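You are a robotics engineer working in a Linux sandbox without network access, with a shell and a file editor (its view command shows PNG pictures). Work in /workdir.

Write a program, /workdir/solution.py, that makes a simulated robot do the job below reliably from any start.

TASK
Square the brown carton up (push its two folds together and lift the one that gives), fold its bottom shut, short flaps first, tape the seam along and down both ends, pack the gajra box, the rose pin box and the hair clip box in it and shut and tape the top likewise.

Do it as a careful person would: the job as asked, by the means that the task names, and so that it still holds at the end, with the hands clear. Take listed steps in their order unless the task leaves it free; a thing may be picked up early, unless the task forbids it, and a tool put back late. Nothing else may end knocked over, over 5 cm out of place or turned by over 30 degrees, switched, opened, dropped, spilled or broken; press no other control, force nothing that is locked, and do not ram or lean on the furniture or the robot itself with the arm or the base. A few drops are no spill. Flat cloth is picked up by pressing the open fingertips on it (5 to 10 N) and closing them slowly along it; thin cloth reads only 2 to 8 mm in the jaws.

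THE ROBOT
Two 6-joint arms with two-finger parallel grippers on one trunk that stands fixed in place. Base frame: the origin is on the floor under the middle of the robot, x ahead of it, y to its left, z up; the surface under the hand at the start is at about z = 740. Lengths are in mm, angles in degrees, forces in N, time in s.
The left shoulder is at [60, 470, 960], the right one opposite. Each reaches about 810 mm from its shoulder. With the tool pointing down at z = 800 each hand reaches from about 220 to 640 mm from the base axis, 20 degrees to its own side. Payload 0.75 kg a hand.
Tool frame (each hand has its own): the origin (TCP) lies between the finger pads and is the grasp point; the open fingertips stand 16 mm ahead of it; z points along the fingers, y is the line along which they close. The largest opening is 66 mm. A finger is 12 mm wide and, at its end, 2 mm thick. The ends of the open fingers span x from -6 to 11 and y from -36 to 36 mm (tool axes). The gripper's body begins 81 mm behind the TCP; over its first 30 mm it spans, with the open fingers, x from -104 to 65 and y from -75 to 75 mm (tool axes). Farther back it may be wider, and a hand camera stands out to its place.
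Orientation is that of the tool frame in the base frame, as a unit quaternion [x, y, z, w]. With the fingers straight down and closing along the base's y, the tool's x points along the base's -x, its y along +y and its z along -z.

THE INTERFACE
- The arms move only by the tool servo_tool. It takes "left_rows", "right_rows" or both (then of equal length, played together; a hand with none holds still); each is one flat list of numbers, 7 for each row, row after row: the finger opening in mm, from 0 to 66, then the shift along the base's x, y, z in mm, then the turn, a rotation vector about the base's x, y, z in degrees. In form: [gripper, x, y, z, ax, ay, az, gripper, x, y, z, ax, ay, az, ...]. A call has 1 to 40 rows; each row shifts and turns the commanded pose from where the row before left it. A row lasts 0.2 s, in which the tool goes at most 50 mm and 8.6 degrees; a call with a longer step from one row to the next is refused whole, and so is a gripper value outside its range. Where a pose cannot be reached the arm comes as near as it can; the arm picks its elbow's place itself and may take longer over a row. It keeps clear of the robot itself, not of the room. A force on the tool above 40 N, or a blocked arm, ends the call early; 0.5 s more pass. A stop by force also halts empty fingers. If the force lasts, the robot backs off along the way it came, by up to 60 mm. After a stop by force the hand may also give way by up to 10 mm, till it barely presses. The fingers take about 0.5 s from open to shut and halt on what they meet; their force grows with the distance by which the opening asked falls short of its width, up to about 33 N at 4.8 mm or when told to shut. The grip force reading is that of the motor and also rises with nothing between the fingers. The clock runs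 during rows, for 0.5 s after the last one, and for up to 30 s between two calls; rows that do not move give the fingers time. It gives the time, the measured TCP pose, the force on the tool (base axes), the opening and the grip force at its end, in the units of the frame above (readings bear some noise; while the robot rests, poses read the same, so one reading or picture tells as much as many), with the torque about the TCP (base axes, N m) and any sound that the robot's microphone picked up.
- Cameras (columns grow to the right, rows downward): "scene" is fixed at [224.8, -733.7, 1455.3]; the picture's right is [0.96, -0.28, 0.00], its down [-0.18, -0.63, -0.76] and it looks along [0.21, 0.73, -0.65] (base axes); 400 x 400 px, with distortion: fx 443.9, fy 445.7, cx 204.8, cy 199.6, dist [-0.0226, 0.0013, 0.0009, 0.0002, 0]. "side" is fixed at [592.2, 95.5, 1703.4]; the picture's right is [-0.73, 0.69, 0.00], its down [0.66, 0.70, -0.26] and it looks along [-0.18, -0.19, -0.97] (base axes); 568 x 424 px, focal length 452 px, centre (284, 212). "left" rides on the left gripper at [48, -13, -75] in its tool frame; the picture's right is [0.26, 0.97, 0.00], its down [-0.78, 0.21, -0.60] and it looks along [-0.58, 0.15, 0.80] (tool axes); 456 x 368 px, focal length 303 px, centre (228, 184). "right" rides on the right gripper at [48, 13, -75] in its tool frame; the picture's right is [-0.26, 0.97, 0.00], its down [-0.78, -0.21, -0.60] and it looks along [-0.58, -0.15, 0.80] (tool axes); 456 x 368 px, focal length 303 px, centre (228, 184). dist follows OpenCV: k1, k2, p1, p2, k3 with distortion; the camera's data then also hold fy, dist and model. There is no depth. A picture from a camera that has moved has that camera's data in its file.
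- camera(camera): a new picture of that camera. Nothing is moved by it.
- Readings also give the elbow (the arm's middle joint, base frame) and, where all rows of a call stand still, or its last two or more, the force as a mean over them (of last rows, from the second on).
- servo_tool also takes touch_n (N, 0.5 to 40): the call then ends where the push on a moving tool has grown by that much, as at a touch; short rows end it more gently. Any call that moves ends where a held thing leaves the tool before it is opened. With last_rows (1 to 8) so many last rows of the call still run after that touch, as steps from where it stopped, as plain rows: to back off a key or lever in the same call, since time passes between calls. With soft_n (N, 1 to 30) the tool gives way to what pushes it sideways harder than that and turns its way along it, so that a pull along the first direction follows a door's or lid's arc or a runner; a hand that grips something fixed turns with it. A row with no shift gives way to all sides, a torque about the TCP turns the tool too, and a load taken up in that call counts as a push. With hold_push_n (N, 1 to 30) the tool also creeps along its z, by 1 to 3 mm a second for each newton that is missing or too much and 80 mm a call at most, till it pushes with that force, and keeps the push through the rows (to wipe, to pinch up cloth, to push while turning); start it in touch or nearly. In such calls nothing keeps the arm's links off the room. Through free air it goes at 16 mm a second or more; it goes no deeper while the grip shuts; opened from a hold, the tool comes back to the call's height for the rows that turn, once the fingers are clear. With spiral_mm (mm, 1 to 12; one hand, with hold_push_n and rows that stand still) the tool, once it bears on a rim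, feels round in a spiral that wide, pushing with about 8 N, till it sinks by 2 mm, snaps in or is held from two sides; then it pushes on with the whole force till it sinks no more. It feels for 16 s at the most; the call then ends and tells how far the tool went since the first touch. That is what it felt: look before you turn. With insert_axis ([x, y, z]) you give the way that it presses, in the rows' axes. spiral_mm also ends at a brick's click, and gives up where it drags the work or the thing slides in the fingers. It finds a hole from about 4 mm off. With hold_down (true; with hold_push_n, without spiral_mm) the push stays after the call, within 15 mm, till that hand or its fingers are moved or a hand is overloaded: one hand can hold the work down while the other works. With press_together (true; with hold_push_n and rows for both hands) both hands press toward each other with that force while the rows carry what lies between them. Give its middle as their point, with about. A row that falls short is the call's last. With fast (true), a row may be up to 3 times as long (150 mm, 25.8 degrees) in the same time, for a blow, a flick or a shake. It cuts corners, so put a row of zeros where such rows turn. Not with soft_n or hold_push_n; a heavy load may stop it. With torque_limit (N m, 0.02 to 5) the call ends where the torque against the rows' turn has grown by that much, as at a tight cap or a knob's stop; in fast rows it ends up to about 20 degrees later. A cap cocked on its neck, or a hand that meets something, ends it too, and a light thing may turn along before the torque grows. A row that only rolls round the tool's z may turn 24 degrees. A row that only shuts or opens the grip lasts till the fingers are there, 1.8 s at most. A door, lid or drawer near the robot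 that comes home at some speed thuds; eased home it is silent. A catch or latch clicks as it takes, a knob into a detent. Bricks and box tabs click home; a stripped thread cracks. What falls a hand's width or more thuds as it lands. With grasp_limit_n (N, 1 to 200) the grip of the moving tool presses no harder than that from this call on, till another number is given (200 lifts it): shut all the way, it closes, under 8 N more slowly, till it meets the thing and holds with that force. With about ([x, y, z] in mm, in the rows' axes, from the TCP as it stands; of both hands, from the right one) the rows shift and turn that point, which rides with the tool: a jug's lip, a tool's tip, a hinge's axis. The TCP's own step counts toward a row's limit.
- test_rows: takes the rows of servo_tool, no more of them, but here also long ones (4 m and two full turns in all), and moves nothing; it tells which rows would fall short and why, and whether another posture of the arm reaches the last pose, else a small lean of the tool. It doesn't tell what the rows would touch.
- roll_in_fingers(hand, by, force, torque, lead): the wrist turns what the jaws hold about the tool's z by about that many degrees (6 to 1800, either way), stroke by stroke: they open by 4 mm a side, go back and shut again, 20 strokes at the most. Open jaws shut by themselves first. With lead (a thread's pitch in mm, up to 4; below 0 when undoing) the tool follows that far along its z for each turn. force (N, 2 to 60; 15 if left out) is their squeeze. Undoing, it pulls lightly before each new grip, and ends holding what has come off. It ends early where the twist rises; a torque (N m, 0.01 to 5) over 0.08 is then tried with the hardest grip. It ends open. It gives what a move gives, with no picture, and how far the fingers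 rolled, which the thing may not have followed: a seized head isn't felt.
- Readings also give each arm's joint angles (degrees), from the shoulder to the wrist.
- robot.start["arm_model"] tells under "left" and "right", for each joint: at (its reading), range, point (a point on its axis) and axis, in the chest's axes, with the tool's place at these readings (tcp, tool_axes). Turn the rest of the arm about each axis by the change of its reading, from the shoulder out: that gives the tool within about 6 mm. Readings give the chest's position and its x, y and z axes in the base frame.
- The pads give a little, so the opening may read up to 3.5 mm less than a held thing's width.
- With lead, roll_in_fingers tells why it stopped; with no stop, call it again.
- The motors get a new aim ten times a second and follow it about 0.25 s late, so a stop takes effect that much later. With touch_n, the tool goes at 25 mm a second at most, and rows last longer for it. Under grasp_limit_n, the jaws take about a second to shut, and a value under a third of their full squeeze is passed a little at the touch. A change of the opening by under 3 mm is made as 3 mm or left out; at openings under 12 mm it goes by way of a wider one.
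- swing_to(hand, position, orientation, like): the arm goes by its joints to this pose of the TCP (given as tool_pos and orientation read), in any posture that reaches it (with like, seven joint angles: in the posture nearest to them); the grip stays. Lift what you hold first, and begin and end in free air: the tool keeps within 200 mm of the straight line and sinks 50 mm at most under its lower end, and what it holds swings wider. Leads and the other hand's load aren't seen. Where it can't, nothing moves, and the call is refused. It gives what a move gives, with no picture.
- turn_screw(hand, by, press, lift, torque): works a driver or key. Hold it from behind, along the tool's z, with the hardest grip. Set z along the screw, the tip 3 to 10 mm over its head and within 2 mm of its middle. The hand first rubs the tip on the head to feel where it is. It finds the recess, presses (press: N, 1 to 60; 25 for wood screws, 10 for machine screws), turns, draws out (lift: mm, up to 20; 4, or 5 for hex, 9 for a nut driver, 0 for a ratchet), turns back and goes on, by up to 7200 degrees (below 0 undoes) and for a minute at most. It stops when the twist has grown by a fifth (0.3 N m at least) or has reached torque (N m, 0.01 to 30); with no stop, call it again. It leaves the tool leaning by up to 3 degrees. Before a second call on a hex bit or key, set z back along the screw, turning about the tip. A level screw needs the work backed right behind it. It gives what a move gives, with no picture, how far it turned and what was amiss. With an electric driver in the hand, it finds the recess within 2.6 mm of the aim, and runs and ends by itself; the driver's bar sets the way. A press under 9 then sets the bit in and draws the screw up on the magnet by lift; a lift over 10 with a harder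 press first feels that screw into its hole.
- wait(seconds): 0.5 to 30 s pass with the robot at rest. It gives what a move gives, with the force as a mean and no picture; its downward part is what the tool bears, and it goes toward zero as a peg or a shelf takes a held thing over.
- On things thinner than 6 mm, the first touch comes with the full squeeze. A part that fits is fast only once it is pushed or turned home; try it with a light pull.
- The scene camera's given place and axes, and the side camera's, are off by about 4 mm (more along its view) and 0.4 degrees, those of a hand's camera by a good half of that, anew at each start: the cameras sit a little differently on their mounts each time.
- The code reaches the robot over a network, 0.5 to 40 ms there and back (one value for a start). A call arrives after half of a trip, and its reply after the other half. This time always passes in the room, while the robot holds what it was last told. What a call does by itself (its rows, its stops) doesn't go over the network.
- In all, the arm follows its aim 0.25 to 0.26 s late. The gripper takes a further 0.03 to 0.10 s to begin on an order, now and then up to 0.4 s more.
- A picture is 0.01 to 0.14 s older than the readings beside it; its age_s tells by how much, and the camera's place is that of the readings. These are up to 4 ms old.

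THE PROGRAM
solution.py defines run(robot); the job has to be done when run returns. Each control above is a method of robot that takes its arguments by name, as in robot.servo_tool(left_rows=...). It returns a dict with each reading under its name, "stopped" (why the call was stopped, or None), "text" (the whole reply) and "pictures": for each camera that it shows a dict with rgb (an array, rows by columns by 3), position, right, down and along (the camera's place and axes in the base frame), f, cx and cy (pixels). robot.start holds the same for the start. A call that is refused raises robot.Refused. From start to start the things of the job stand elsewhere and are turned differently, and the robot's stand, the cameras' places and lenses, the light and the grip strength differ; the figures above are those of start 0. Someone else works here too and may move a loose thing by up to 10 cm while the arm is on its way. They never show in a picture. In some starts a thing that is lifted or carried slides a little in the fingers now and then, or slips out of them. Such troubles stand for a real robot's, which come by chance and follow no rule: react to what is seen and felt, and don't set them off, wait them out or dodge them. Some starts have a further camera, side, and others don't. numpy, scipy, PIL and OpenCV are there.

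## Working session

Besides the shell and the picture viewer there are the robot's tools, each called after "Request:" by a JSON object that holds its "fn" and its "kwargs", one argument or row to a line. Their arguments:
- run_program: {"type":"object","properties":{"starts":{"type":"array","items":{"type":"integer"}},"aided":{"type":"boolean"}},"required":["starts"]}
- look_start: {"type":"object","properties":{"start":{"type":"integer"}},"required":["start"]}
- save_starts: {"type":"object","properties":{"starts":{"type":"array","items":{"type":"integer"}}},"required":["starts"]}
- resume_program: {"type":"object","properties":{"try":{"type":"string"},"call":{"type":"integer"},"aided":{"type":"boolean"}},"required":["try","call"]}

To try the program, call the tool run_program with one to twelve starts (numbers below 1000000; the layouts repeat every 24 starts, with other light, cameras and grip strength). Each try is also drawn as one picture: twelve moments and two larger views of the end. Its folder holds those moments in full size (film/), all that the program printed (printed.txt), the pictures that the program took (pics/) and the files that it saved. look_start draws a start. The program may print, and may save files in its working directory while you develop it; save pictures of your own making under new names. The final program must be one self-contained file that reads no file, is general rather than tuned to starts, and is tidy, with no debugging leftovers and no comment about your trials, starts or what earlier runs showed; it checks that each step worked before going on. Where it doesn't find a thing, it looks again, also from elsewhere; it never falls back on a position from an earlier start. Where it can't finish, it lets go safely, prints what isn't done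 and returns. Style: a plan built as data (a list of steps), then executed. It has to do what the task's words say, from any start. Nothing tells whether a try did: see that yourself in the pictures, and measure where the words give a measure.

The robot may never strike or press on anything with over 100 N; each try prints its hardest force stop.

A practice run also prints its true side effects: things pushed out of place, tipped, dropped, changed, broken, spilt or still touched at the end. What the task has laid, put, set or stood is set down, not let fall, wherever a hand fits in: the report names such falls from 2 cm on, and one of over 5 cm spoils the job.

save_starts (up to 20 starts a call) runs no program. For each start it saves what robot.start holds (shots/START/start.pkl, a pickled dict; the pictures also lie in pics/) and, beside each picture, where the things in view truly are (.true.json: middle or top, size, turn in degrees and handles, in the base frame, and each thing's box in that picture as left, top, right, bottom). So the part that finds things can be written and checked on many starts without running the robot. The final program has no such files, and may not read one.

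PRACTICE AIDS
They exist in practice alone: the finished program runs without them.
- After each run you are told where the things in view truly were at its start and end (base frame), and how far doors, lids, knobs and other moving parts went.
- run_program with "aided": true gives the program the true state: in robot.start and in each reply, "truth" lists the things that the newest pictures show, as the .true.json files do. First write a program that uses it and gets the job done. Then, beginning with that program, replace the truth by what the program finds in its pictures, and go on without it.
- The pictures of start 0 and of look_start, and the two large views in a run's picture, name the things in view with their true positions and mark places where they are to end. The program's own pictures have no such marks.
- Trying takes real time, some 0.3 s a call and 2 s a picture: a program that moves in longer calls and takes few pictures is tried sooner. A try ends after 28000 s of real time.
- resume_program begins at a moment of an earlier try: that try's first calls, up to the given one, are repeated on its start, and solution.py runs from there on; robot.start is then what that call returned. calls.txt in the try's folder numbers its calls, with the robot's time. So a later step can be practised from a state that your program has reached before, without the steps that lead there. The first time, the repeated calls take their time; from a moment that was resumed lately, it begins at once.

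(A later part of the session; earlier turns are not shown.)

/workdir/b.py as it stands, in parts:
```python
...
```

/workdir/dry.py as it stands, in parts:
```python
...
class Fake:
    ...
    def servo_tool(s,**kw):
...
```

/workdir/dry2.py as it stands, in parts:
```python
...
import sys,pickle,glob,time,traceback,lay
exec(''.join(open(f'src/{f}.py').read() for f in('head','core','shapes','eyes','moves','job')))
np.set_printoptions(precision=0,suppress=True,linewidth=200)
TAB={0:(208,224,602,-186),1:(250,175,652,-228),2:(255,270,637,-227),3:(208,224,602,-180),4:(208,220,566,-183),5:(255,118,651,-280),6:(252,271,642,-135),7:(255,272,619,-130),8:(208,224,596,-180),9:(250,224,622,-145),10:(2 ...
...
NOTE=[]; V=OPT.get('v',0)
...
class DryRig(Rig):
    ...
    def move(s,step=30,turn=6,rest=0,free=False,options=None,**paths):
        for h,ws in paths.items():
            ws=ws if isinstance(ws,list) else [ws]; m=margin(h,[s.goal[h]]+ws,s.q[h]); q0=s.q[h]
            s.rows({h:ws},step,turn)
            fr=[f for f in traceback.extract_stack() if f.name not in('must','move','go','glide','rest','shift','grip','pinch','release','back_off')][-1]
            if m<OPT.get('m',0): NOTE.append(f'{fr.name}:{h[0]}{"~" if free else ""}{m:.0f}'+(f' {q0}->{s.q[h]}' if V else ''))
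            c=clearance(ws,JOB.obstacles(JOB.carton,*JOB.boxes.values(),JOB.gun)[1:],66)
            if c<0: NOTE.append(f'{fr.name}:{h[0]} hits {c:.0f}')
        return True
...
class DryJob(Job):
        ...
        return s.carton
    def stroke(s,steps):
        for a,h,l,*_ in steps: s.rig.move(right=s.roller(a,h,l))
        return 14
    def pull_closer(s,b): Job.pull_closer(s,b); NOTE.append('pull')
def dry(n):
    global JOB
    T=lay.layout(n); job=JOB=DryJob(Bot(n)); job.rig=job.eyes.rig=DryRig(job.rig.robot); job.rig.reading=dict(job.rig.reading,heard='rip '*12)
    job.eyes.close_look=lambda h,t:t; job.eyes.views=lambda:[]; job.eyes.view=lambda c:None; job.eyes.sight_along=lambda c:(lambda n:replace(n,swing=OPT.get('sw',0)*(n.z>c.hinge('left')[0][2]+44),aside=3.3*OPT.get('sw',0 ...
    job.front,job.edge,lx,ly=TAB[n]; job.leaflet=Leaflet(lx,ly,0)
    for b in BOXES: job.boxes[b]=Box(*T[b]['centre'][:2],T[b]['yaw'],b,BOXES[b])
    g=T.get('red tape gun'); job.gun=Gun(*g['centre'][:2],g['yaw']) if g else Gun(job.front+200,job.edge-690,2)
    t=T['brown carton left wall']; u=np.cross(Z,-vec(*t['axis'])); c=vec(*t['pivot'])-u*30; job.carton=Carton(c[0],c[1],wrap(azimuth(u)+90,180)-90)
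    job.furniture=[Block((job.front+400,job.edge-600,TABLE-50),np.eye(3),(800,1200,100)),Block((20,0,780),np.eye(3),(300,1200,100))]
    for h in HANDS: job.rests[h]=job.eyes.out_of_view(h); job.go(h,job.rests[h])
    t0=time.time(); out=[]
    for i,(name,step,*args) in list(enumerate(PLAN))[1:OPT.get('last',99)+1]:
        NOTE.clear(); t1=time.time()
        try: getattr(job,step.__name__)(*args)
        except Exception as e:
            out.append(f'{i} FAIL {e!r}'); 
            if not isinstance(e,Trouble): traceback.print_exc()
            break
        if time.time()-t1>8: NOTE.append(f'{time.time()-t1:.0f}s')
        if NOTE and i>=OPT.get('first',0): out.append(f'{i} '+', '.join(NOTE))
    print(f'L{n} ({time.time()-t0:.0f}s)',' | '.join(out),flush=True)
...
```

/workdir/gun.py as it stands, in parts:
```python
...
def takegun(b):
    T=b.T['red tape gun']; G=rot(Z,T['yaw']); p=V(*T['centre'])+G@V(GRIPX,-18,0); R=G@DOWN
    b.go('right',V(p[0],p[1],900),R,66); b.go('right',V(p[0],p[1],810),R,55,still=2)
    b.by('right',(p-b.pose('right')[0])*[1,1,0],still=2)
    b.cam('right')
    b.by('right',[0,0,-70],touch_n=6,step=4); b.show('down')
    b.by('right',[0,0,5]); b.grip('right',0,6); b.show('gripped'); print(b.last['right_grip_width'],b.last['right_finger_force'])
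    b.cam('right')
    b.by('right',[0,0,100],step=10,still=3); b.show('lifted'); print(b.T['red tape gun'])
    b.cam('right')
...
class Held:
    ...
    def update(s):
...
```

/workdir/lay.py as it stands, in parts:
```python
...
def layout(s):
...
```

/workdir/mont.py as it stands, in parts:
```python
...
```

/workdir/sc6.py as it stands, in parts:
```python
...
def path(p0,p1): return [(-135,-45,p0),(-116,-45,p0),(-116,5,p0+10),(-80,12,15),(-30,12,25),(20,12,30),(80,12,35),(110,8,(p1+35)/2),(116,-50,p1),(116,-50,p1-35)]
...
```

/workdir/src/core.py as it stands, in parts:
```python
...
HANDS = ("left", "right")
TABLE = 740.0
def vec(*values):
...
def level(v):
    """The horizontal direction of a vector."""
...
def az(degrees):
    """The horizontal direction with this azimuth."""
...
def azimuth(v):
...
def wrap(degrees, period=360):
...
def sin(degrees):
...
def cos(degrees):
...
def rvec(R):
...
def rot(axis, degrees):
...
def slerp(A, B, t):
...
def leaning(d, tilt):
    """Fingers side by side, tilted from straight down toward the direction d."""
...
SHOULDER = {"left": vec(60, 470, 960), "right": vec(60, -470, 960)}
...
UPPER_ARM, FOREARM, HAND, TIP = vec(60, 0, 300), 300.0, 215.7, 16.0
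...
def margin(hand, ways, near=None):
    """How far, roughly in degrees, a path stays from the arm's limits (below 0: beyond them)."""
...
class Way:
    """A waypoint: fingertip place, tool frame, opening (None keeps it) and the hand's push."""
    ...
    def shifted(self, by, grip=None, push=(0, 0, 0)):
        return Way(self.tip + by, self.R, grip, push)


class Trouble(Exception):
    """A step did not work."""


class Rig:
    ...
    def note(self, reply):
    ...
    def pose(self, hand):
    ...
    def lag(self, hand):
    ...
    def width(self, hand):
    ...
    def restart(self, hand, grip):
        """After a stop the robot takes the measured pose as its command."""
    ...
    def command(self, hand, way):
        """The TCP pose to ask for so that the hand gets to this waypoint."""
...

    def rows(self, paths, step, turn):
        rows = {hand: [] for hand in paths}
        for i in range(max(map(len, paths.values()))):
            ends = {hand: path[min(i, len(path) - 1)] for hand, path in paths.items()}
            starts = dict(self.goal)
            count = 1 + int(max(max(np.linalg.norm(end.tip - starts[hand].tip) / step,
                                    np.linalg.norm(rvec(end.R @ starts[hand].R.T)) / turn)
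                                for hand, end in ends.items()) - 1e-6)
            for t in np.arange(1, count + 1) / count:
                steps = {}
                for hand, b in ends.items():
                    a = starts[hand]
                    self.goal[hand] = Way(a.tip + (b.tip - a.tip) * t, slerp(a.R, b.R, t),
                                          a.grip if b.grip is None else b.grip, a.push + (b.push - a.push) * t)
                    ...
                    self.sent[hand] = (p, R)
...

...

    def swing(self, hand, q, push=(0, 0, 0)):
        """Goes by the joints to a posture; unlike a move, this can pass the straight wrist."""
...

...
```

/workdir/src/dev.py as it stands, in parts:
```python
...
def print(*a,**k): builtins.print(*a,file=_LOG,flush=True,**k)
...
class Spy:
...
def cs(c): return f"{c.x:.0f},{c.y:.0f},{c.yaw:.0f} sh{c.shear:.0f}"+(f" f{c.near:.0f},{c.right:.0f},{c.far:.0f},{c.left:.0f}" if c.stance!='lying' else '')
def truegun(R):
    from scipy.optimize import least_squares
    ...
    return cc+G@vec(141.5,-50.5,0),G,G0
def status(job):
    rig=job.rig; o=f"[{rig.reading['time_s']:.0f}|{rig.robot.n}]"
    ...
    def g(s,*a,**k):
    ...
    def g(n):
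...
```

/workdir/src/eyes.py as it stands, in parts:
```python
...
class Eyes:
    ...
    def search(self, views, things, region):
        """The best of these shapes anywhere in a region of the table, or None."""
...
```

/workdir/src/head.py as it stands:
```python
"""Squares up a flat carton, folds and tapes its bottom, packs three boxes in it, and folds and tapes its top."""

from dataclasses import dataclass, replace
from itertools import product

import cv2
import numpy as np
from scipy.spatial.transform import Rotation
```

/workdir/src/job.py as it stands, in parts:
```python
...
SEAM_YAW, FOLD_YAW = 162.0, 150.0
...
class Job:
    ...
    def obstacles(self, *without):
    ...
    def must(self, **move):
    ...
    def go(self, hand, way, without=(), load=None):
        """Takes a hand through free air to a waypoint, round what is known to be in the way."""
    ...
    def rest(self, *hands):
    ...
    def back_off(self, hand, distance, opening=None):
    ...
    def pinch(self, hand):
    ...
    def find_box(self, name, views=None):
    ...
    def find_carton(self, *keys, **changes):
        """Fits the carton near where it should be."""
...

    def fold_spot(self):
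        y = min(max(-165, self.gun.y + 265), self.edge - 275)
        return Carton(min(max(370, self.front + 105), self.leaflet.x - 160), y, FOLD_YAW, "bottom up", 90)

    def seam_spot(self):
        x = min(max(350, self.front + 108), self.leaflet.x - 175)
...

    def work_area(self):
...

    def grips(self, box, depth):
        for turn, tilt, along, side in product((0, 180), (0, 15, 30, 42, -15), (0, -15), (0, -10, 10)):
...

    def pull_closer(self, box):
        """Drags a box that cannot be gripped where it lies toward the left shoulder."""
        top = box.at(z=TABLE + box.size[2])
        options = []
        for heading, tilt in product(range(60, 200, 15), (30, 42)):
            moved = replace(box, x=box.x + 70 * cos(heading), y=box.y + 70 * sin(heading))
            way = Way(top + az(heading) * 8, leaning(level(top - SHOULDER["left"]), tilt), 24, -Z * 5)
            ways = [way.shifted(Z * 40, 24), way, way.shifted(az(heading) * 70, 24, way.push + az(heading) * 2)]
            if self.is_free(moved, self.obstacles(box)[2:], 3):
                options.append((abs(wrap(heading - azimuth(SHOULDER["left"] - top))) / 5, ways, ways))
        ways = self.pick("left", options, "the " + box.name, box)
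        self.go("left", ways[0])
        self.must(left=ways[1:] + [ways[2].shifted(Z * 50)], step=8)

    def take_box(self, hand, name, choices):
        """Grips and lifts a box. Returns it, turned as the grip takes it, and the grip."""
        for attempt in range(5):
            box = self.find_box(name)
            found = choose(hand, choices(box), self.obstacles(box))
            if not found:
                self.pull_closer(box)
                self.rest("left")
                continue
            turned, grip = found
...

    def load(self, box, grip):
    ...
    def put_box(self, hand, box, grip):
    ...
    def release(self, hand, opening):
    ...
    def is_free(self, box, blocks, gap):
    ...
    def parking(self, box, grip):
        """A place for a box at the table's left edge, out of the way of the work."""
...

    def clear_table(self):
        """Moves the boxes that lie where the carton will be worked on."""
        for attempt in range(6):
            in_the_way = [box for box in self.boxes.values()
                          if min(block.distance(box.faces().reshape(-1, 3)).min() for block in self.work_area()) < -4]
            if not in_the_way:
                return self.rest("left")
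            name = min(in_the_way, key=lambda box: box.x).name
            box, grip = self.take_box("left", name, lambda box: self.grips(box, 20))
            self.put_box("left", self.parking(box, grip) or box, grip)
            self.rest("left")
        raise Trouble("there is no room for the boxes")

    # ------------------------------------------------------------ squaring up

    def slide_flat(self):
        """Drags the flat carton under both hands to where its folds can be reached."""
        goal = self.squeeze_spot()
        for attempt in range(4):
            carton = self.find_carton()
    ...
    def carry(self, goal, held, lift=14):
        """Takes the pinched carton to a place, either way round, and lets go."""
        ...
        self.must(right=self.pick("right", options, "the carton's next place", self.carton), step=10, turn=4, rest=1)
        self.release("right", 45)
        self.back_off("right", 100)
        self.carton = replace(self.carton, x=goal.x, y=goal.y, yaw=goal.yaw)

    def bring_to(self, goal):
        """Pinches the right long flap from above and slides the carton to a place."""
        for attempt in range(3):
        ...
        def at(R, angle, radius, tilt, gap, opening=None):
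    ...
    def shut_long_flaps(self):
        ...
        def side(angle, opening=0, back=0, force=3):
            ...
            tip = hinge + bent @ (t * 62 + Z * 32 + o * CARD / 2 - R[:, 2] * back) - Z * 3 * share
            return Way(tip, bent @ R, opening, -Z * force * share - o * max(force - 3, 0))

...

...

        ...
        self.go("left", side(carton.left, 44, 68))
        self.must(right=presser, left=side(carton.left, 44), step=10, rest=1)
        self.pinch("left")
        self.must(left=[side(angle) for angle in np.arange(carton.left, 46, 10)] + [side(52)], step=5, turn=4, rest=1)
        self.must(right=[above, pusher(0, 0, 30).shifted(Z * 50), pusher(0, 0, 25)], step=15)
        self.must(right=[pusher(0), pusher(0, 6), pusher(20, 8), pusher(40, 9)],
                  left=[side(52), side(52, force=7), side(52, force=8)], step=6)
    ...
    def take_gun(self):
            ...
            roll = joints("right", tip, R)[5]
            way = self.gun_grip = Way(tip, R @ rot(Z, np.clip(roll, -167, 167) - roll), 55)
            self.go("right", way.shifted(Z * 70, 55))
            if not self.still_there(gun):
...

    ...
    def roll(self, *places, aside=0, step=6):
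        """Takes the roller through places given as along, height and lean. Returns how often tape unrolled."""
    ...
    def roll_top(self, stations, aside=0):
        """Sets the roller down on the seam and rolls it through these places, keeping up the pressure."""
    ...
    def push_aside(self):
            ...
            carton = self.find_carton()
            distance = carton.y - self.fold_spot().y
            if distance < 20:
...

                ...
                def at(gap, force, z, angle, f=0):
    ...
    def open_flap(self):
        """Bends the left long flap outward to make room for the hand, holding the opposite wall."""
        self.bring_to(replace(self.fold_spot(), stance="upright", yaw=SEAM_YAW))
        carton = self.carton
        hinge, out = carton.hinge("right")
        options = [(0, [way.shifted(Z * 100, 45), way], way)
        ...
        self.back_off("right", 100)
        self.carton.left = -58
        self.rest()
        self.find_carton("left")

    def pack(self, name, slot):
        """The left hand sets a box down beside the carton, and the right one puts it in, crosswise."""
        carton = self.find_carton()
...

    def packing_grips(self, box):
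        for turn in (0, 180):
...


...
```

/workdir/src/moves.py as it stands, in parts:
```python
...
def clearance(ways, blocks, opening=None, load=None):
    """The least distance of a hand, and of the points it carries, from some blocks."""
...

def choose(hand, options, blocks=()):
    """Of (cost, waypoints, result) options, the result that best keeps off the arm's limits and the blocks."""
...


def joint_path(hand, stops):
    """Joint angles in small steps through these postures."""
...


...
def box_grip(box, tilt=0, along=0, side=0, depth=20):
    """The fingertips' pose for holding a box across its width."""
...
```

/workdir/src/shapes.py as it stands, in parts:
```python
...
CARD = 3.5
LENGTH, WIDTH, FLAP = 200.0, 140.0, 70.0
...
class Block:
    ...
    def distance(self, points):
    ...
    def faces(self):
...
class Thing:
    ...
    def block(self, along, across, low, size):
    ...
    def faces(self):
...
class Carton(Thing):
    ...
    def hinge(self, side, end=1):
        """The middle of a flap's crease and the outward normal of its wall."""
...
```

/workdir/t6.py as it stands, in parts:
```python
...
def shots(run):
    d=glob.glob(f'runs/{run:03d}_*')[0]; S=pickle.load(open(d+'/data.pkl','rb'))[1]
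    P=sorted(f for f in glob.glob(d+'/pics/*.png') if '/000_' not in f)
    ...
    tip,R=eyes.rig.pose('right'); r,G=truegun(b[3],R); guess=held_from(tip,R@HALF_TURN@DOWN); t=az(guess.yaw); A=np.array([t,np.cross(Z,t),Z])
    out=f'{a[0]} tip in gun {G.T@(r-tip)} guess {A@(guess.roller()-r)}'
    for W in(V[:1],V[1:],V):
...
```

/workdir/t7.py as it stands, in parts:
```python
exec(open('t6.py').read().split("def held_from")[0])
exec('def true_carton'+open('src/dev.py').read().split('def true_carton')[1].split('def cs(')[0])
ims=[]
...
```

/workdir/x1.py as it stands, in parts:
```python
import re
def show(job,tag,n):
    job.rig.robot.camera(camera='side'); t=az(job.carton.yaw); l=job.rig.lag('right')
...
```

```bash
cd /workdir && cat runs/081_start1/log.txt | cut -c1-170;  ./mont.py v/a.png 4 0.5 runs/081_start1/film/0[2-9]*; python3 - <<'E'
import lay
from dry2 import TAB
for n in range(24):
    T=lay.layout(n); g=T.get('red tape gun')
    print(n,TAB[n],'gun',g and [int(v) for v in g['centre'][:2]],*[(int(T[b]['centre'][0]),int(T[b]['centre'][1]),int(T[b]['yaw'])%180) for b in ('gajra box','rose pin box','hair clip box')])
E
```

```text
   SHORT right row 28 (row 28: joint 5 at its end (1 is at the shoulder); short by 19.0 mm and 5.0 degrees)
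== 13 open a long flap wide [637|311] R[412 -401 1169] e[123 152 124] F[-3 1 -1] g66 lag217 T 339,-148,167 sh91 f0,-0,-0,0
  carton 316,-176,172 sh90 f0,0,0,0 err -6,2,-1 T 322,-178,173 sh91 f0,-0,-0,0
   SHORT right row 2 (row 2: joint 5 at its end (1 is at the shoulder); short by 8.0 mm and 5.0 degrees)
!! FAILED Trouble('a move ended early (out of reach)') ['open_flap:1430', 'bring_to:1162', 'go:832', 'glide:823', 'must:818']
[638|316] R[413 -403 1168] e[0 0 0] F[-3 1 -2] g45 T 322,-178,173 sh91 f0,-0,-0,0 roller[ 98. -289. -63.] lean-96 sw51 tw5 rel[ 34. -116. -5.]
real 2s
0 (208, 224, 602, -186) gun [416, -457] (310, 107, 60) (439, 51, 146) (628, 142, 65)
1 (250, 175, 652, -228) gun [471, -481] (331, 94, 93) (476, 47, 134) (611, 98, 100)
2 (255, 270, 637, -227) gun [427, -432] (347, 162, 117) (447, 85, 90) (583, 137, 79)
3 (208, 224, 602, -180) gun [412, -487] (299, 128, 14) (430, 150, 90) (459, 25, 171)
4 (208, 220, 566, -183) gun [432, -499] (303, 68, 88) (416, 136, 75) (506, 98, 73)
5 (255, 118, 651, -280) gun [462, -587] (353, 4, 94) (453, 4, 85) (595, -95, 84)
6 (252, 271, 642, -135) gun [441, -394] (390, 175, 152) (699, 173, 131) (523, 90, 48)
7 (255, 272, 619, -130) gun [446, -442] (349, 160, 12) (494, 107, 159) (644, 159, 4)
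8 (208, 224, 596, -180) gun [412, -487] (303, 104, 94) (423, 45, 89) (591, 103, 123)
9 (250, 224, 622, -145) gun [447, -458] (383, 162, 7) (500, 33, 6) (626, 151, 112)
10 (254, 273, 650, -125) gun [462, -437] (342, 102, 178) (405, 202, 43) (633, 141, 63)
11 (255, 221, 638, -153) gun None (345, 148, 74) (517, 125, 59) (658, 160, 8)
12 (255, 272, 649, -130) gun [462, -437] (363, 180, 73) (469, 170, 72) (594, 182, 123)
13 (250, 266, 650, -120) gun [456, -414] (318, 163, 70) (441, 185, 96) (594, 190, 50)
14 (206, 224, 538, -96) gun [416, -468] (297, 59, 108) (520, 186, 10) (429, 52, 131)
15 (254, 271, 635, -196) gun [440, -410] (318, 163, 107) (449, 147, 49) (685, 144, 45)
16 (208, 273, 598, -135) gun [415, -407] (387, 113, 13) (387, 213, 163) (512, 115, 71)
17 (303, 219, 678, -230) gun [483, -486] (380, 127, 101) (528, 96, 104) (674, 127, 26)
18 (250, 220, 616, -110) gun None (373, 154, 108) (463, 136, 93) (629, 153, 176)
19 (253, 270, 597, -108) gun None (352, 137, 131) (525, 14, 72) (478, 164, 117)
20 (255, 268, 637, -135) gun [441, -415] (375, 122, 20) (509, 154, 79) (652, 188, 35)
21 (250, 267, 622, -60) gun None (314, 191, 104) (456, 182, 98) (554, 157, 106)
22 (206, 222, 606, -183) gun [411, -492] (305, 95, 103) (610, 108, 86) (431, 88, 60)
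23 (255, 272, 656, -155) gun [447, -449] (343, 145, 130) (463, 200, 96) (646, 166, 138)
```

```bash
cd /workdir && ls runs/081_start1/film; tail -32 runs/081_start1/calls.txt | tr '\n' ';' | cut -c1-1500; echo; sed -n 280,312p runs/080_start1/calls.txt | tr '\n' ';'
```

```text
00_420s.png
01_443s.png
02_466s.png
03_491s.png
04_517s.png
05_548s.png
06_548s.png
07_581s.png
08_616s.png
09_637s.png
10_638s.png
11_638s.png
285 556.2 s swing_to;286 558.4 s servo_tool;287 563.6 s servo_tool;288 565.3 s servo_tool;289 567.0 s servo_tool;290 571.4 s servo_tool;291 576.4 s servo_tool;292 576.4 s camera;293 576.4 s camera;294 581.5 s servo_tool;295 589.4 s servo_tool;296 594.4 s servo_tool;297 594.4 s camera;298 594.5 s camera;299 594.6 s camera;300 594.6 s camera;301 599.7 s servo_tool;302 604.7 s servo_tool;303 607.0 s servo_tool;304 615.6 s servo_tool;305 617.8 s servo_tool;306 620.3 s servo_tool;307 629.1 s servo_tool;308 630.2 s servo_tool;309 636.6 s servo_tool;310 636.6 s camera;311 636.7 s camera;312 636.8 s camera;313 636.8 s camera;314 637.9 s servo_tool;315 637.9 s camera;316 638.0 s camera;

280 541.7 s servo_tool;281 543.6 s servo_tool;282 548.0 s servo_tool;283 549.7 s servo_tool;284 554.9 s servo_tool;285 556.5 s swing_to;286 563.4 s servo_tool;287 568.5 s servo_tool;288 570.1 s servo_tool;289 571.8 s servo_tool;290 577.8 s servo_tool;291 582.7 s servo_tool;292 582.8 s camera;293 582.8 s camera;294 587.9 s servo_tool;295 595.8 s servo_tool;296 600.8 s servo_tool;297 600.8 s camera;298 600.8 s camera;299 601.0 s camera;300 601.0 s camera;301 606.1 s servo_tool;302 611.9 s servo_tool;303 614.2 s servo_tool;304 622.8 s servo_tool;305 624.9 s servo_tool;306 627.5 s servo_tool;307 636.5 s servo_tool;308 637.6 s servo_tool;309 645.4 s servo_tool;310 645.4 s camera;311 645.4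 s camera;
```

View /workdir/v/a.png

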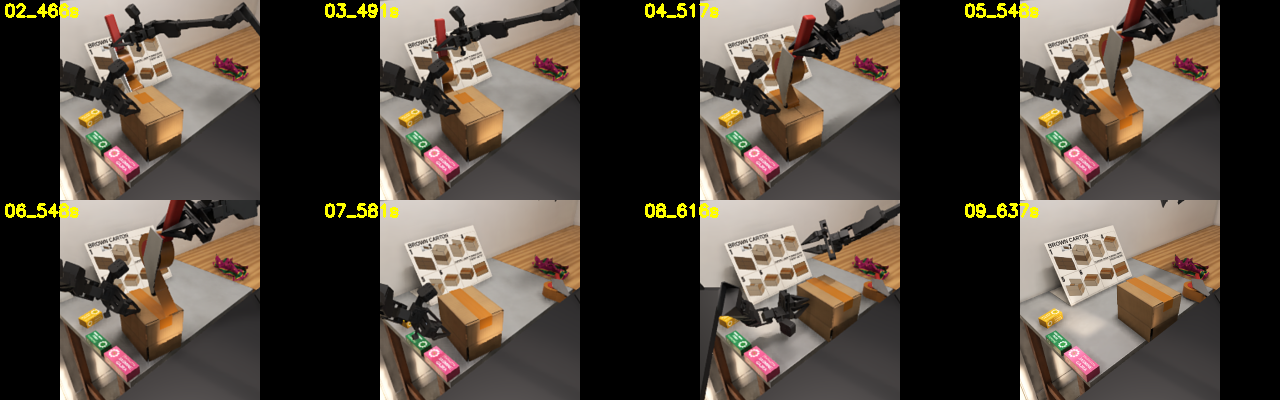

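```bash
cd /workdir && cat > g3.py <<'E'
import sys,pickle,glob
exec(''.join(open(f'src/{f}.py').read() for f in('head','core','shapes','eyes','moves','job')))
src=open('src/dev.py').read(); exec(src[src.index('def truegun'):src.index('def status')])
np.set_printoptions(precision=0,suppress=True,linewidth=200)
for r in sys.argv[1:]:
    S,SH=pickle.load(open(glob.glob(f'runs/{r}*')[0]+'/data.pkl','rb')); last=None
    for n,c,rd,TRUTH in SH[::3]:
        g=TRUTH.get('red tape gun')
        if not g or g['tilt']<20: continue
        R=Rotation.from_quat(rd['right_orientation']).as_matrix(); tip=vec(*rd['right_tool_pos'])+R[:,2]*16
        ro,G,G0=truegun(R); print(r,n,'tip in gun',G.T@(tip-vec(*g['centre'])),'rel',rvec(G.T@G0),rd['right_grip_width'],rd['right_finger_force'])
E
python3 g3.py 078 080
```

```text
078 187 tip in gun [-48.  -3. -26.] rel [  2. -11.  -6.] 20.0 22.9
078 199 tip in gun [-54.  -6. -27.] rel [  0. -10.  -5.] 20.0 23.1
078 204 tip in gun [-53.  -6. -27.] rel [ -0. -10.  -5.] 20.0 23.5
078 210 tip in gun [-53.  -5. -27.] rel [  0. -11.  -7.] 20.0 23.2
078 216 tip in gun [-52.  -5. -26.] rel [  0. -11.  -9.] 20.7 23.9
078 222 tip in gun [-53.  -4. -27.] rel [  0. -11. -10.] 20.9 23.8
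078 228 tip in gun [-47.  -4. -26.] rel [  2. -11.  -6.] 19.8 23.3
078 234 tip in gun [-47.  -4. -26.] rel [  1. -10.  -6.] 19.8 22.9
078 241 tip in gun [-47.  -4. -25.] rel [ 1. -8. -6.] 19.8 22.7
078 247 tip in gun [-44.  -6. -26.] rel [ 1. -8. -6.] 19.8 22.8
078 253 tip in gun [-44.  -7. -26.] rel [ 1. -8. -7.] 19.8 22.7
078 259 tip in gun [-40. -16. -28.] rel [-0. -8. -7.] 19.8 23.2
078 265 tip in gun [-40. -15. -28.] rel [-0. -8. -7.] 19.8 23.4
078 271 tip in gun [-41. -16. -28.] rel [-4. -5. -5.] 20.0 23.0
078 277 tip in gun [-41. -16. -29.] rel [-4. -5. -4.] 20.0 23.9
078 283 tip in gun [-44. -14. -31.] rel [-4. -7. -6.] 19.1 21.6
080 199 tip in gun [-54.  -6. -27.] rel [  0. -10.  -5.] 20.0 23.3
080 202 tip in gun [-54.  -6. -27.] rel [  0. -10.  -5.] 20.0 23.3
080 213 tip in gun [-45.  -4. -26.] rel [ 1. -9. -6.] 20.0 23.4
080 225 tip in gun [-45.  -5. -26.] rel [-2. -3. -6.] 19.6 22.5
080 233 tip in gun [-53.  -4. -26.] rel [-0. -1. -6.] 19.6 22.7
```

```bash
cd /workdir && grep -h -i "STOP" runs/*/log.txt | sed -E 's/[0-9.]+/N/g' | cut -c1-150 | sort | uniq -c | sort -rn | head -20; grep -l "left the tool\|slipped" runs/*/log.txt; grep -h -B2 -A2 "left the tool" runs/*/log.txt | cut -c1-200 | tail -20; python3 - <<'E'
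import pickle
S,SH=pickle.load(open('/workdir/runs/081_start1/data.pkl','rb'))
print({k:v for k,v in SH[-1][2].items() if not k.startswith(('left','chest'))})
E
```

```text
     19    STOPPED None
     12    STOPPED stopped in row N (right hand): the force on the tool passed its limit at N N (the readings are from after the stop); the commanded pose is 
      4    extra {'stops so far': N}
      4    extra {'right hand out of reach, approached as far as the arm can': 'row N (row N: joint N at its end (N is at the shoulder); short by N mm and N d
      4    STOPPED stopped in row N (right hand): the held thing left the tool; the commanded pose is now the measured one
      3    STOPPED stopped in row N (right hand): the force on the tool change
      2    extra {'stops so far': 'N, the hardest at N N'}
      2    STOPPED stopped in row N (right hand): the force on the tool changed by as much as was asked; the
      2    STOPPED stopped in row N (right hand): the arm was blocked; the commanded pose is now the measured one
      2    STOPPED stopped in row N (left hand): the force on the tool passed its limit at N N (the readings are from after the stop); the commanded pose is n
      1 !! FAILED Trouble('a move ended early (stopped in row N (right hand): the arm was blocked; the commanded pose is now the measured one)') ['run:N', 'sq
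      1 !! FAILED Trouble('a move ended early (stopped in row N (right hand): the arm was blocked (hand on the other arm); the commanded pose is now the measu
      1 !! FAILED Trouble('a move ended early (stopped in row N (left hand): the arm was blocked; the commanded pose is now the measured one)') ['run:N', 'squ
      1 !! FAILED Trouble('a move ended early (stopped in row N (left hand): the arm was blocked (hand on something outside); the commanded pose is now the me
      1    STOPPED stopped in row N (right hand): the arm was blocked (hand on the other arm); the commanded pose is now the meas
      1    STOPPED stopped in row N (right hand): the arm was blocked (hand on something outside); the comman
      1    STOPPED stopped in row N (right hand): the arm was blocked (hand on something outside); the comma
      1    STOPPED stopped in row N (left hand): the force on the tool changed by as much as was asked; the c
      1    STOPPED stopped in row N (left hand): the force on the tool changed by as much as was asked; the 
      1    STOPPED stopped in row N (left hand): the force on the tool changed 
runs/040_start12/log.txt
runs/043_start12/log.txt
runs/048_start12/log.txt
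[256] squeezed 34: R[302 -59 872] e[-4 6 4] F[-1 1 4] g36 LB=130 LW=87 root[322, -181, 856] -35/90
[260] out: R[302 -61 953] e[-1 1 0] F[0 0 -1] g52 LB=70 LW=87 root[320, -178, 856] -34/90
   STOPPED stopped in row 3 (right hand): the held thing left the tool; the commanded pose is now the measured one
[264] squeezed 24: R[298 -58 871] e[0 0 0] F[-1 -1 3] g27 LB=140 LW=86 root[325, -181, 856] -33/90
[267] out: R[303 -57 961] e[0 5 8] F[0 0 -2] g52 LB=76 LW=87 root[321, -175, 856] -34/90
--
   STOPPED stopped in row 4 (right hand): the held thing left the tool; the commanded pose is now the measured one
[305] squeezed: R[465 -166 873] e[0 0 0] F[0 -1 3] g30 LB=78 LW=87 RB=137 root[340, -189, 856] -34/90
[308] out 0: R[467 -165 962] e[3 2 9] F[0 0 -1] g52 LB=78 LW=87 RB=75 root[347, -193, 856] -35/90
--
[417] out 2: R[488 -187 949] e[1 -1 -4] F[0 0 -2] g52 LB=78 LW=87 RB=84 root[370, -210, 856] -37/90
84.1
   STOPPED stopped in row 5 (right hand): the held thing left the tool; the commanded pose is now the measured one
[422] squeezed: R[497 -196 870] e[0 0 0] F[1 0 2] g29 LB=78 LW=87 RB=140 root[373, -212, 856] -36/90
[548] out 4: R[501 -194 964] e[3 2 11] F[0 0 -2] g52 LB=78 LW=87 RB=84 root[381, -216, 856] -37/90
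--
   STOPPED stopped in row 19 (right hand): the held thing left the tool; the commanded pose is now the measured one
   held [ -65.5  193.  -333.7] [-148.8   15.4  -86.1]
   margin right [742. 231. 893.] [  50.   89.   18. -155.  128. -154.] -245
{'stopped': None, 'time_s': 637.9, 'right_tool_pos': [418.2, -415.6, 1175.2], 'right_orientation': [-0.593, 0.62, 0.479, 0.188], 'right_ft_force': [-3.3, 0.9, -1.8], 'right_moment': [0.05, -0.03, -0.04], 'right_grip_width': 45.1, 'right_finger_force': 0.0, 'right_joint angles': [-14.3, 16.3, 0.0, 66.5, 60.5, 125.6, -77.0], 'right_elbow': [196.9, -505.0, 1231.0], 'right hand out of reach, approached as far as the arm can': 'row 2 (row 2: joint 5 at its end (1 is at the shoulder); short by 8.0 mm and 5.0 degrees)', "right joints allow a turn about the tool's z of": [250.0, -90.0]}
```

```bash
cd /workdir && python3 - <<'E'
p='src/core.py'; s=open(p).read()
a=s.index("    def rows(self, paths, step, turn):"); b=s.index("    def swing(self, hand")
s=s[:a]+'''    def subdivide(self, paths, step, turn):
        """The hands' waypoints side by side, in steps of a row's length."""
        plan, starts = [], self.goal
        for i in range(max(map(len, paths.values()))):
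            ends = {hand: path[min(i, len(path) - 1)] for hand, path in paths.items()}
            count = 1 + int(max(max(np.linalg.norm(end.tip - starts[hand].tip) / step,
                                    np.linalg.norm(rvec(end.R @ starts[hand].R.T)) / turn)
                                for hand, end in ends.items()) - 1e-6)
            plan += [{hand: starts[hand].toward(end, (j + 1) / count) for hand, end in ends.items()}
                     for j in range(count)]
            starts = plan[-1]
        return plan

    def play(self, plan, options):
        """Plays as much of a plan as fits in one call. Returns for each row how much of the plan lay before it."""
        held = {hand: self.goal[hand] for hand in self.relaxed}
        rows, marks = {hand: [] for hand in {**held, **plan[0]}}, []
        for mark, ways in enumerate(plan):
            if len(marks) > 34:
                break
            steps = {}
            for hand, way in {**held, **ways}.items():
                p, R = self.command(hand, way)
                steps[hand] = np.r_[p - self.sent[hand][0], rvec(R @ self.sent[hand][1].T)]
                self.goal[hand], self.sent[hand] = way, (p, R)
            parts = 1 + int(max(max(np.linalg.norm(s[:3]) / 48, np.linalg.norm(s[3:]) / 8.3) for s in steps.values()))
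            marks += [mark] * parts
            for hand, s in steps.items():
                rows[hand] += [float(self.goal[hand].grip), *(s / parts).tolist()] * parts
        self.relaxed = set()
        self.note(self.robot.servo_tool(**{hand + "_rows": rows[hand] for hand in rows}, **options))
        return marks

    def move(self, step=30, turn=6, rest=0, free=0, options=None, **paths):
        """Plays each hand's waypoints, together. A free move also corrects that share of what the model missed.
        Returns whether it ran to its end."""
        plan = self.subdivide({hand: path if isinstance(path, list) else [path] for hand, path in paths.items()},
                              step, turn)
        plan += plan[-1:] * rest
        while plan:
            widths = {hand: self.width(hand) for hand in paths}
            marks = self.play(plan, options or {})
            done, stop = marks[-1] + 1, self.reading["stopped"]
            if stop or any("out of reach" in key for key in self.reading):
                near = all(np.linalg.norm(self.lag(hand)) < 15 for hand in paths)
                kept = all(self.width(hand) > max(0.6 * widths[hand], 1) or widths[hand] < 1 for hand in paths)
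                goals, self.relaxed = dict(self.goal), set(HANDS)
                for hand in HANDS:
                    self.restart(hand, goals[hand].grip)
                if not ("left the tool" in stop and kept if stop else near):
                    self.goal.update({hand: goals[hand] for hand in HANDS if hand not in paths})
                    return False
                row = re.search(r"row (\\d+)", stop or "")
                done = marks[min(int(row[1]), len(marks)) - 1] + 1 if row else done
                self.goal = goals
            plan = plan[done:]
        for hand in set(paths) - self.relaxed if free else ():
            (tip, R), goal, (p, S) = self.pose(hand), self.goal[hand], self.sent[hand]
            miss = tip - R[:, 2] * TIP - goal.tip + goal.R[:, 2] * TIP
            self.sent[hand] = (p + miss * free, S @ slerp(np.eye(3), goal.R.T @ R, free))
        return True

'''+s[b:]
s=s.replace('''        return Way(self.tip + by, self.R, grip, push)
''','''        return Way(self.tip + by, self.R, grip, push)

    def toward(self, end, share):
        return Way(self.tip + (end.tip - self.tip) * share, slerp(self.R, end.R, share),
                   self.grip if end.grip is None else end.grip, self.push + (end.push - self.push) * share)
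''')
open(p,'w').write(s)
p='src/head.py'; s=open(p).read(); s=s.replace("from dataclasses","import re\nfrom dataclasses"); open(p,'w').write(s)

p='src/moves.py'; s=open(p).read()
a=s.index("def choose("); b=s.index("def joint_path")
s=s[:a]+'''def ease(hand, ways, blocks):
    """Up to 24 for a path that keeps off the arm's limits and the blocks; 0 where it cannot be taken."""
    room = min(clearance(ways, blocks), 12)
    play = min(margin(hand, ways), 12) if room > 0 else 0
    return room + play if play > 0 else 0


def choose(hand, options, blocks=()):
    """Of (cost, waypoints, result) options, the result that is easiest for its cost."""
    best = (-np.inf, None)
    for cost, ways, result in sorted(options, key=lambda option: option[0]):
        if 24 - cost <= best[0]:
            break
        value = ease(hand, ways, blocks)
        if value and value - cost > best[0]:
            best = (value - cost, result)
    return best[1]


'''+s[b:]
open(p,'w').write(s)

p='src/job.py'; s=open(p).read()
s=s.replace("way = Way(top + az(heading) * 8, leaning","way = Way(top, leaning")
s=s.replace('''    def seam_spot(self):''','''    def pack_spot(self):
        return replace(self.fold_spot(), y=max(self.gun.y + 190, -235), yaw=SEAM_YAW, stance="upright")

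    def seam_spot(self):''')
s=s.replace('''        self.release("right", 45)
        self.back_off("right", 100)
        self.carton.left = -58
        self.rest()
        self.find_carton("left")
''','''        self.carton.left = -58
        self.rest("left")
        self.carry(self.pack_spot(), hold)
        self.rest("right")
        self.find_carton("left")
''')
a=s.index("    def pack(self, name, slot):"); b=s.index("    def packing_grips")
s=s[:a]+'''    def hand_over(self, name):
        """The left hand sets a box down beside the carton, where the right one can grip it."""
        for attempt in range(4):
            box = self.find_box(name)
            others = self.obstacles(box)
            if choose("right", self.packing_grips(box), others):
                return
            box, grip = self.take_box("left", name, self.grips)
            options = []
            for x, inside, yaw in product(np.arange(30, 200, 15), (15, 30, 45, 70), range(0, 360, 20)):
                y = SHOULDER["right"][1] + np.sqrt((597 - inside)**2 - (self.front + x - SHOULDER["right"][0])**2)
                spot = replace(box, x=self.front + x, y=y, yaw=yaw)
                if self.is_free(spot, others[2:], 12):
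                    value = max(ease("right", [way.shifted(shift, 66) for shift in (X * 8, Y * 8, -Y * 12)], others)
                                for _, (_, way), _ in self.packing_grips(spot))
                    way = box_grip(spot, **grip)
                    options.append((2 * (24 - value), [way.shifted(Z * 50, 66), way.shifted(0, 66)], spot))
            self.put_box("left", choose("left", options, others) or box, grip)
            self.rest("left")
        raise Trouble(f"the {name} does not get to the right hand")

    def pack(self, name, slot):
        """Puts a box in crosswise. At the carton's ends the hand has to tilt."""
        carton = self.find_carton()
        box, grip = self.take_box("right", name, self.packing_grips)
        t, o = az(carton.yaw), carton.hinge("left")[1]
        upright = box_grip(replace(box, x=carton.x, y=carton.y, yaw=azimuth(o), foot=TABLE + 2 * CARD), **grip)
        seat = Way(upright.tip + t * 57 * slot + Z * (10 * abs(slot) + 3) + o * ((WIDTH - box.size[0]) / 2 - 13),
                   rot(np.cross(Z, t), -25 * slot) @ upright.R)
        up = seat.R[:, 2] / seat.R[2, 2]
        ways = [seat.shifted(up * height + o * across)
                for height, across in ((185, 24), (145, 24), (105, 0), (50, 0), (30, 0), (15, 0), (0, 0))]
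        self.go("right", ways[0], [self.boxes[name]], self.load(box, grip))
        self.must(right=ways[1:4], step=7, rest=1)
        for way in ways[4:]:
            self.must(right=way, step=6, rest=1)
            if self.rig.lag("right")[2] > 13:
                break
        self.release("right", min(box.size[1] + 12, 66))
        self.must(right=[way.shifted(0) for way in ways[3::-1]], step=12)
        self.packed.append(self.boxes.pop(name))
        self.rest("right")

'''+s[b:]
s=s.replace("def grips(self, box, depth):","def grips(self, box, depth=20):").replace("lambda box: self.grips(box, 20)","self.grips")
for n in ("gajra","hair clip","rose pin"):
    s=s.replace(f'''    ("pack the {n} box"''',f'''    ("hand the {n} box over", Job.hand_over, "{n} box"),
    ("pack the {n} box"''')
s=s.replace('''            way = self.gun_grip = Way(tip, R @ rot(Z, np.clip(roll, -167, 167) - roll), 55)
''','''            way = Way(tip, R @ rot(Z, np.clip(roll, -167, 167) - roll), 55)
            self.gun_grip = self.gun_grip or way
''')
open(p,'w').write(s)

p='dry2.py'; s=open(p).read()
s=s.replace("            s.rows({h:ws},step,turn)\n","            for w in s.subdivide({h:ws},step,turn): s.command(h,w[h]); last=w[h]\n            s.goal[h]=last\n")
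a=s.index("    def stroke(s"); b=s.index("def dry(n)")
s=s[:a]+'''    def roll_top(s,st,aside=0): s.roll((st[0],45,18),(st[0],-4,18),(st[-1],-4,18),(st[-1],45,18)); return 9
    def roll_wall(s,end,low,lean,aside): s.roll((end*145,45,lean),(end*145,low,lean),(end*85,low,lean),(end*85,25,lean),(end*100,60,lean)); return 9
    def pull_closer(s,b):
        Job.pull_closer(s,b); NOTE.append('pull'); b.x,b.y,_=s.rig.goal['left'].tip
'''+s[b:]
s=s.replace("'back_off')","'back_off','roll')")
open(p,'w').write(s)
E
OMP_NUM_THREADS=1 timeout 550 ./dry2.py 0 1 5 6 14 17 16 21 first=8 | cut -c1-700
```

```text
L1 (10s) 12 turn_over:l-1, turn_over:l-1 | 21 shut_long_flaps:l~-1, shut_long_flaps:l-1, shut_long_flaps:l-110, shut_long_flaps:l-110, shut_long_flaps:l-110, shut_long_flaps:l-110, shut_long_flaps:l-109, shut_long_flaps:l-120, shut_long_flaps:l-120 | 22 tack_seam:l-118, tack_seam:l~-118
L0 (11s) 12 turn_over:l-1, turn_over:l-1 | 16 pull | 21 shut_long_flaps:l~-2, shut_long_flaps:l-2, shut_long_flaps:l-110, shut_long_flaps:l-110, shut_long_flaps:l-110, shut_long_flaps:l-110, shut_long_flaps:l-108, shut_long_flaps:l-119, shut_long_flaps:l-119 | 22 tack_seam:l-117, tack_seam:l~-117
L5 (6s) 12 turn_over:l-1, turn_over:l-1 | 16 FAIL Trouble('the left hand cannot get at the hair clip box')
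L6 (8s) 15 pack:r~-4 | 17 pack:r~-4 | 19 pack:r~-4 | 21 shut_long_flaps:l~-1, shut_long_flaps:l-1, shut_long_flaps:l-111, shut_long_flaps:l-111, shut_long_flaps:l-111, shut_long_flaps:l-111, shut_long_flaps:l-109, shut_long_flaps:l-120, shut_long_flaps:l-120 | 22 tack_seam:l-118, tack_seam:l~-118
L14 (10s) 12 turn_over:l-1, turn_over:l-1 | 21 shut_long_flaps:l~-2, shut_long_flaps:l-2, shut_long_flaps:l-110, shut_long_flaps:l-110, shut_long_flaps:l-110, shut_long_flaps:l-110, shut_long_flaps:l-108, shut_long_flaps:l-119, shut_long_flaps:l-119 | 22 tack_seam:l-117, tack_seam:l~-117
L17 (7s) 12 turn_over:l~-6, turn_over:l-8, turn_over:l-8, turn_over:l-8, turn_over:l~-6 | 15 pack:r~-4 | 16 pull | 17 pack:r~-4 | 19 pack:r~-4 | 21 shut_long_flaps:l-0, shut_long_flaps:l-0, shut_long_flaps:l-113, shut_long_flaps:l-113, shut_long_flaps:l-113, shut_long_flaps:l-113, shut_long_flaps:l-111, shut_long_flaps:l-128, shut_long_flaps:l-128 | 22 tack_seam:l-126, tack_seam:l~-126
L21 (9s) 12 turn_over:r~-2, turn_over:l-0, turn_over:l-0 | 21 shut_long_flaps:l~-1, shut_long_flaps:l-1, shut_long_flaps:l-110, shut_long_flaps:l-110, shut_long_flaps:l-110, shut_long_flaps:l-110, shut_long_flaps:l-109, shut_long_flaps:l-120, shut_long_flaps:l-120 | 22 tack_seam:l-118, tack_seam:l~-118
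L16 (10s) 12 turn_over:r~-0 | 21 shut_long_flaps:l~-2, shut_long_flaps:l-2, shut_long_flaps:l-110, shut_long_flaps:l-110, shut_long_flaps:l-110, shut_long_flaps:l-110, shut_long_flaps:l-108, shut_long_flaps:l-119, shut_long_flaps:l-119 | 22 tack_seam:l-117, tack_seam:l~-117
```

```bash
cd /workdir && python3 - <<'E'
p='src/job.py'; s=open(p).read()
a=s.index("    def pull_closer(self, box):"); b=s.index("    def take_box(")
s=s[:a]+'''    def pull_closer(self, box):
        """Drags a box that cannot be gripped where it lies toward the left shoulder."""
        top, others = box.at(z=TABLE + box.size[2]), self.obstacles(box)
        for hand in HANDS:
            options = []
            for heading, tilt in product(range(60, 200, 15), (30, 42)):
                moved = replace(box, x=box.x + 70 * cos(heading), y=box.y + 70 * sin(heading))
                way = Way(top, leaning(level(top - SHOULDER[hand]), tilt), 24, -Z * 6)
                ways = [way.shifted(Z * 40, 24), way, way.shifted(az(heading) * 70, 24, way.push + az(heading) * 2)]
                if self.is_free(moved, others[2:], 3):
                    options.append((abs(wrap(heading - azimuth(SHOULDER["left"] - top))) / 5, ways, ways))
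            ways = choose(hand, options, others)
            if ways:
                self.go(hand, ways[0])
                self.must(**{hand: ways[1:] + [ways[2].shifted(Z * 50)]}, step=8)
                return self.rest(hand)
        raise Trouble(f"neither hand gets at the {box.name}")

'''+s[b:]
s=s.replace('''                self.pull_closer(box)
                self.rest("left")
''','''                self.pull_closer(box)
''')
s=s.replace('''            return Way(tip, bent @ R, opening, -Z * force * share - o * max(force - 3, 0))''','''            return Way(tip, rot(np.cross(o, Z), max(angle, -12)) @ R, opening, -Z * force * share - o * max(force - 3, 0))''')
s=s.replace('''        self.must(right=presser, left=side(carton.left, 44), step=10, rest=1)
        self.pinch("left")
        self.must(left=[side(angle) for angle in np.arange(carton.left, 46, 10)] + [side(52)], step=5, turn=4, rest=1)''','''        self.must(right=presser, left=side(carton.left, 44), step=10, rest=1)
        if carton.left < -15:
            self.must(left=[side(angle, 24) for angle in np.linspace(carton.left, 0, 5)], step=5, turn=4)
        self.pinch("left")
        self.must(left=[side(angle) for angle in (0, 10, 20, 30, 40, 52)], step=5, turn=4, rest=1)''')
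open(p,'w').write(s)
p='dry2.py'; s=open(p).read()
s=s.replace("NOTE.append('pull'); b.x,b.y,_=s.rig.goal['left'].tip","NOTE.append('pull'); b.x,b.y,_=s.rig.lastmove")
s=s.replace("            s.goal[h]=last\n","            s.goal[h]=last\n            if not free: s.lastmove=last.tip\n")
open(p,'w').write(s)
E
OMP_NUM_THREADS=1 timeout 550 ./dry2.py 1 5 6 17 first=8 v=1 | cut -c1-1200
```

```text
L5 (6s) 12 turn_over:l-1 [ 43.  68.  62. 106.  71. -42.]->[ 42.  69.  59. 105.  71. 139.], turn_over:l-1 [ 42.  69.  59. 105.  71. 139.]->[ 40.  67.  63. 104.  74. 137.] | 16 FAIL Trouble('neither hand gets at the hair clip box')
L1 (9s) 12 turn_over:l-1 [ 43.  67.  63. 107.  71. -43.]->[ 42.  69.  59. 105.  71. 139.], turn_over:l-1 [ 42.  69.  59. 105.  71. 139.]->[ 40.  67.  63. 104.  74. 137.]
L6 (8s) 15 pack:r~-4 [ 65.  51.  53.   0.  76. -35.]->[ 58.   8.  98. -26.  69.  -5.] | 17 pack:r~-4 [ 64.  49.  57.   0.  74. -76.]->[ 32.  35.  58.  19. 103. -38.] | 19 pack:r~-4 [ 64.  49.  57.   0.  74. -76.]->[ 43.  18.  84.   0.  78. -29.]
L17 (7s) 12 turn_over:l~-6 [ 20. -22. 112.   0.  90.  -0.]->[ 37.  74.  47. 100.  74. -33.], turn_over:l-8 [ 37.  74.  47. 100.  74. -33.]->[ 39.  76.  42. 101.  71. -30.], turn_over:l-8 [ 39.  76.  42. 101.  71. -30.]->[ 39.  76.  44. 101.  71. 149.], turn_over:l-8 [ 39.  76.  44. 101.  71. 149.]->[ 37.  74.  49. 101.  74. 146.], turn_over:l~-6 [ 37.  74.  49. 101.  74. 146.]->[ 20. -22. 112.   0.  90.   0.] | 15 pack:r~-4 [ 59.  51.  53.   0.  76. -41.]->[ 51.   8.  99. -26.  66. -12.] | 16 pull | 17 pack:r~-4 [ 59.  51.  52.   0.  76. -21.]->[ 27.  40.  49.  18. 109. -42.] | 19 pack:r~-4 [ 59.  51.  54.   0.  75. -41.]->[ 37.  20.  81.   0.  79. -35.]
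```

```bash
cd /workdir && python3 - <<'E'
p='src/job.py'; s=open(p).read()
a=s.index("    def clear_table(self):"); b=s.index("    # ------------------------------------------------------------ squaring up")
s=s[:a]+'''    def clear_table(self):
        """Moves the boxes that lie where the carton will be worked on, or out of reach."""
        for attempt in range(10):
            boxes = sorted(self.boxes.values(), key=lambda box: box.x)
            in_the_way = [box for box in boxes
                          if min(block.distance(box.faces().reshape(-1, 3)).min() for block in self.work_area()) < -4]
            far = [box for box in boxes if not choose("left", self.grips(box), self.obstacles(*boxes))]
            if in_the_way:
                box, grip = self.take_box("left", in_the_way[0].name, self.grips)
                self.put_box("left", self.parking(box, grip) or box, grip)
                self.rest("left")
            elif far:
                self.pull_closer(far[0])
                self.find_box(far[0].name)
            else:
                return
        raise Trouble("there is no room for the boxes")

'''+s[b:]
s=s.replace('''    def fold_spot(self):
        y = min(max(-165, self.gun.y + 265), self.edge - 275)''','''    def fold_spot(self, y=-165):
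        y = min(max(y, self.gun.y + 265), self.edge - 275)''')
s=s.replace("distance = carton.y - self.fold_spot().y","distance = carton.y - self.fold_spot(-110).y")
s=s.replace('''        self.bring_to(replace(self.fold_spot(), stance="upright", yaw=SEAM_YAW))
        carton = self.carton
''','''        carton = self.find_carton()
''')
open(p,'w').write(s)
E
OMP_NUM_THREADS=1 timeout 550 ./dry2.py | cut -c1-400
```

```text
L1 (10s) 
L0 (10s) 1 pull
L2 (9s) 
L3 (10s) 12 turn_over:r~-2
L4 (10s) 
L5 (12s) 1 pull, pull | 12 turn_over:l-0, turn_over:l-0
L6 (9s) 15 pack:r~-4 | 17 pack:r~-4 | 19 pack:r~-4
L7 (10s) 
L8 (10s) 12 turn_over:r~-2
L9 (9s) 12 turn_over:r~-0
L10 (10s) 1 pull
L11 (9s) 
L13 (8s) 
L12 (9s) 
L15 (9s) 1 pull, pull | 15 pack:r~-4 | 17 pack:r~-4 | 19 pack:r~-4
L14 (10s) 
L17 (7s) 1 pull | 12 turn_over:l-0, turn_over:l-0, turn_over:l-0 | 15 pack:r~-4 | 17 pack:r~-4 | 19 pack:r~-4
L16 (10s) 12 turn_over:r~-2
L18 (9s) 12 turn_over:r~-0
L19 (9s) 
L20 (9s) 15 pack:r~-4 | 19 pack:r~-4
L21 (9s) 12 turn_over:r~-0
L22 (11s) 
L23 (8s) 
```

```bash
cd /workdir && ./b.py 80 10 last=19
```

```text
try 080_start1 call 282
```

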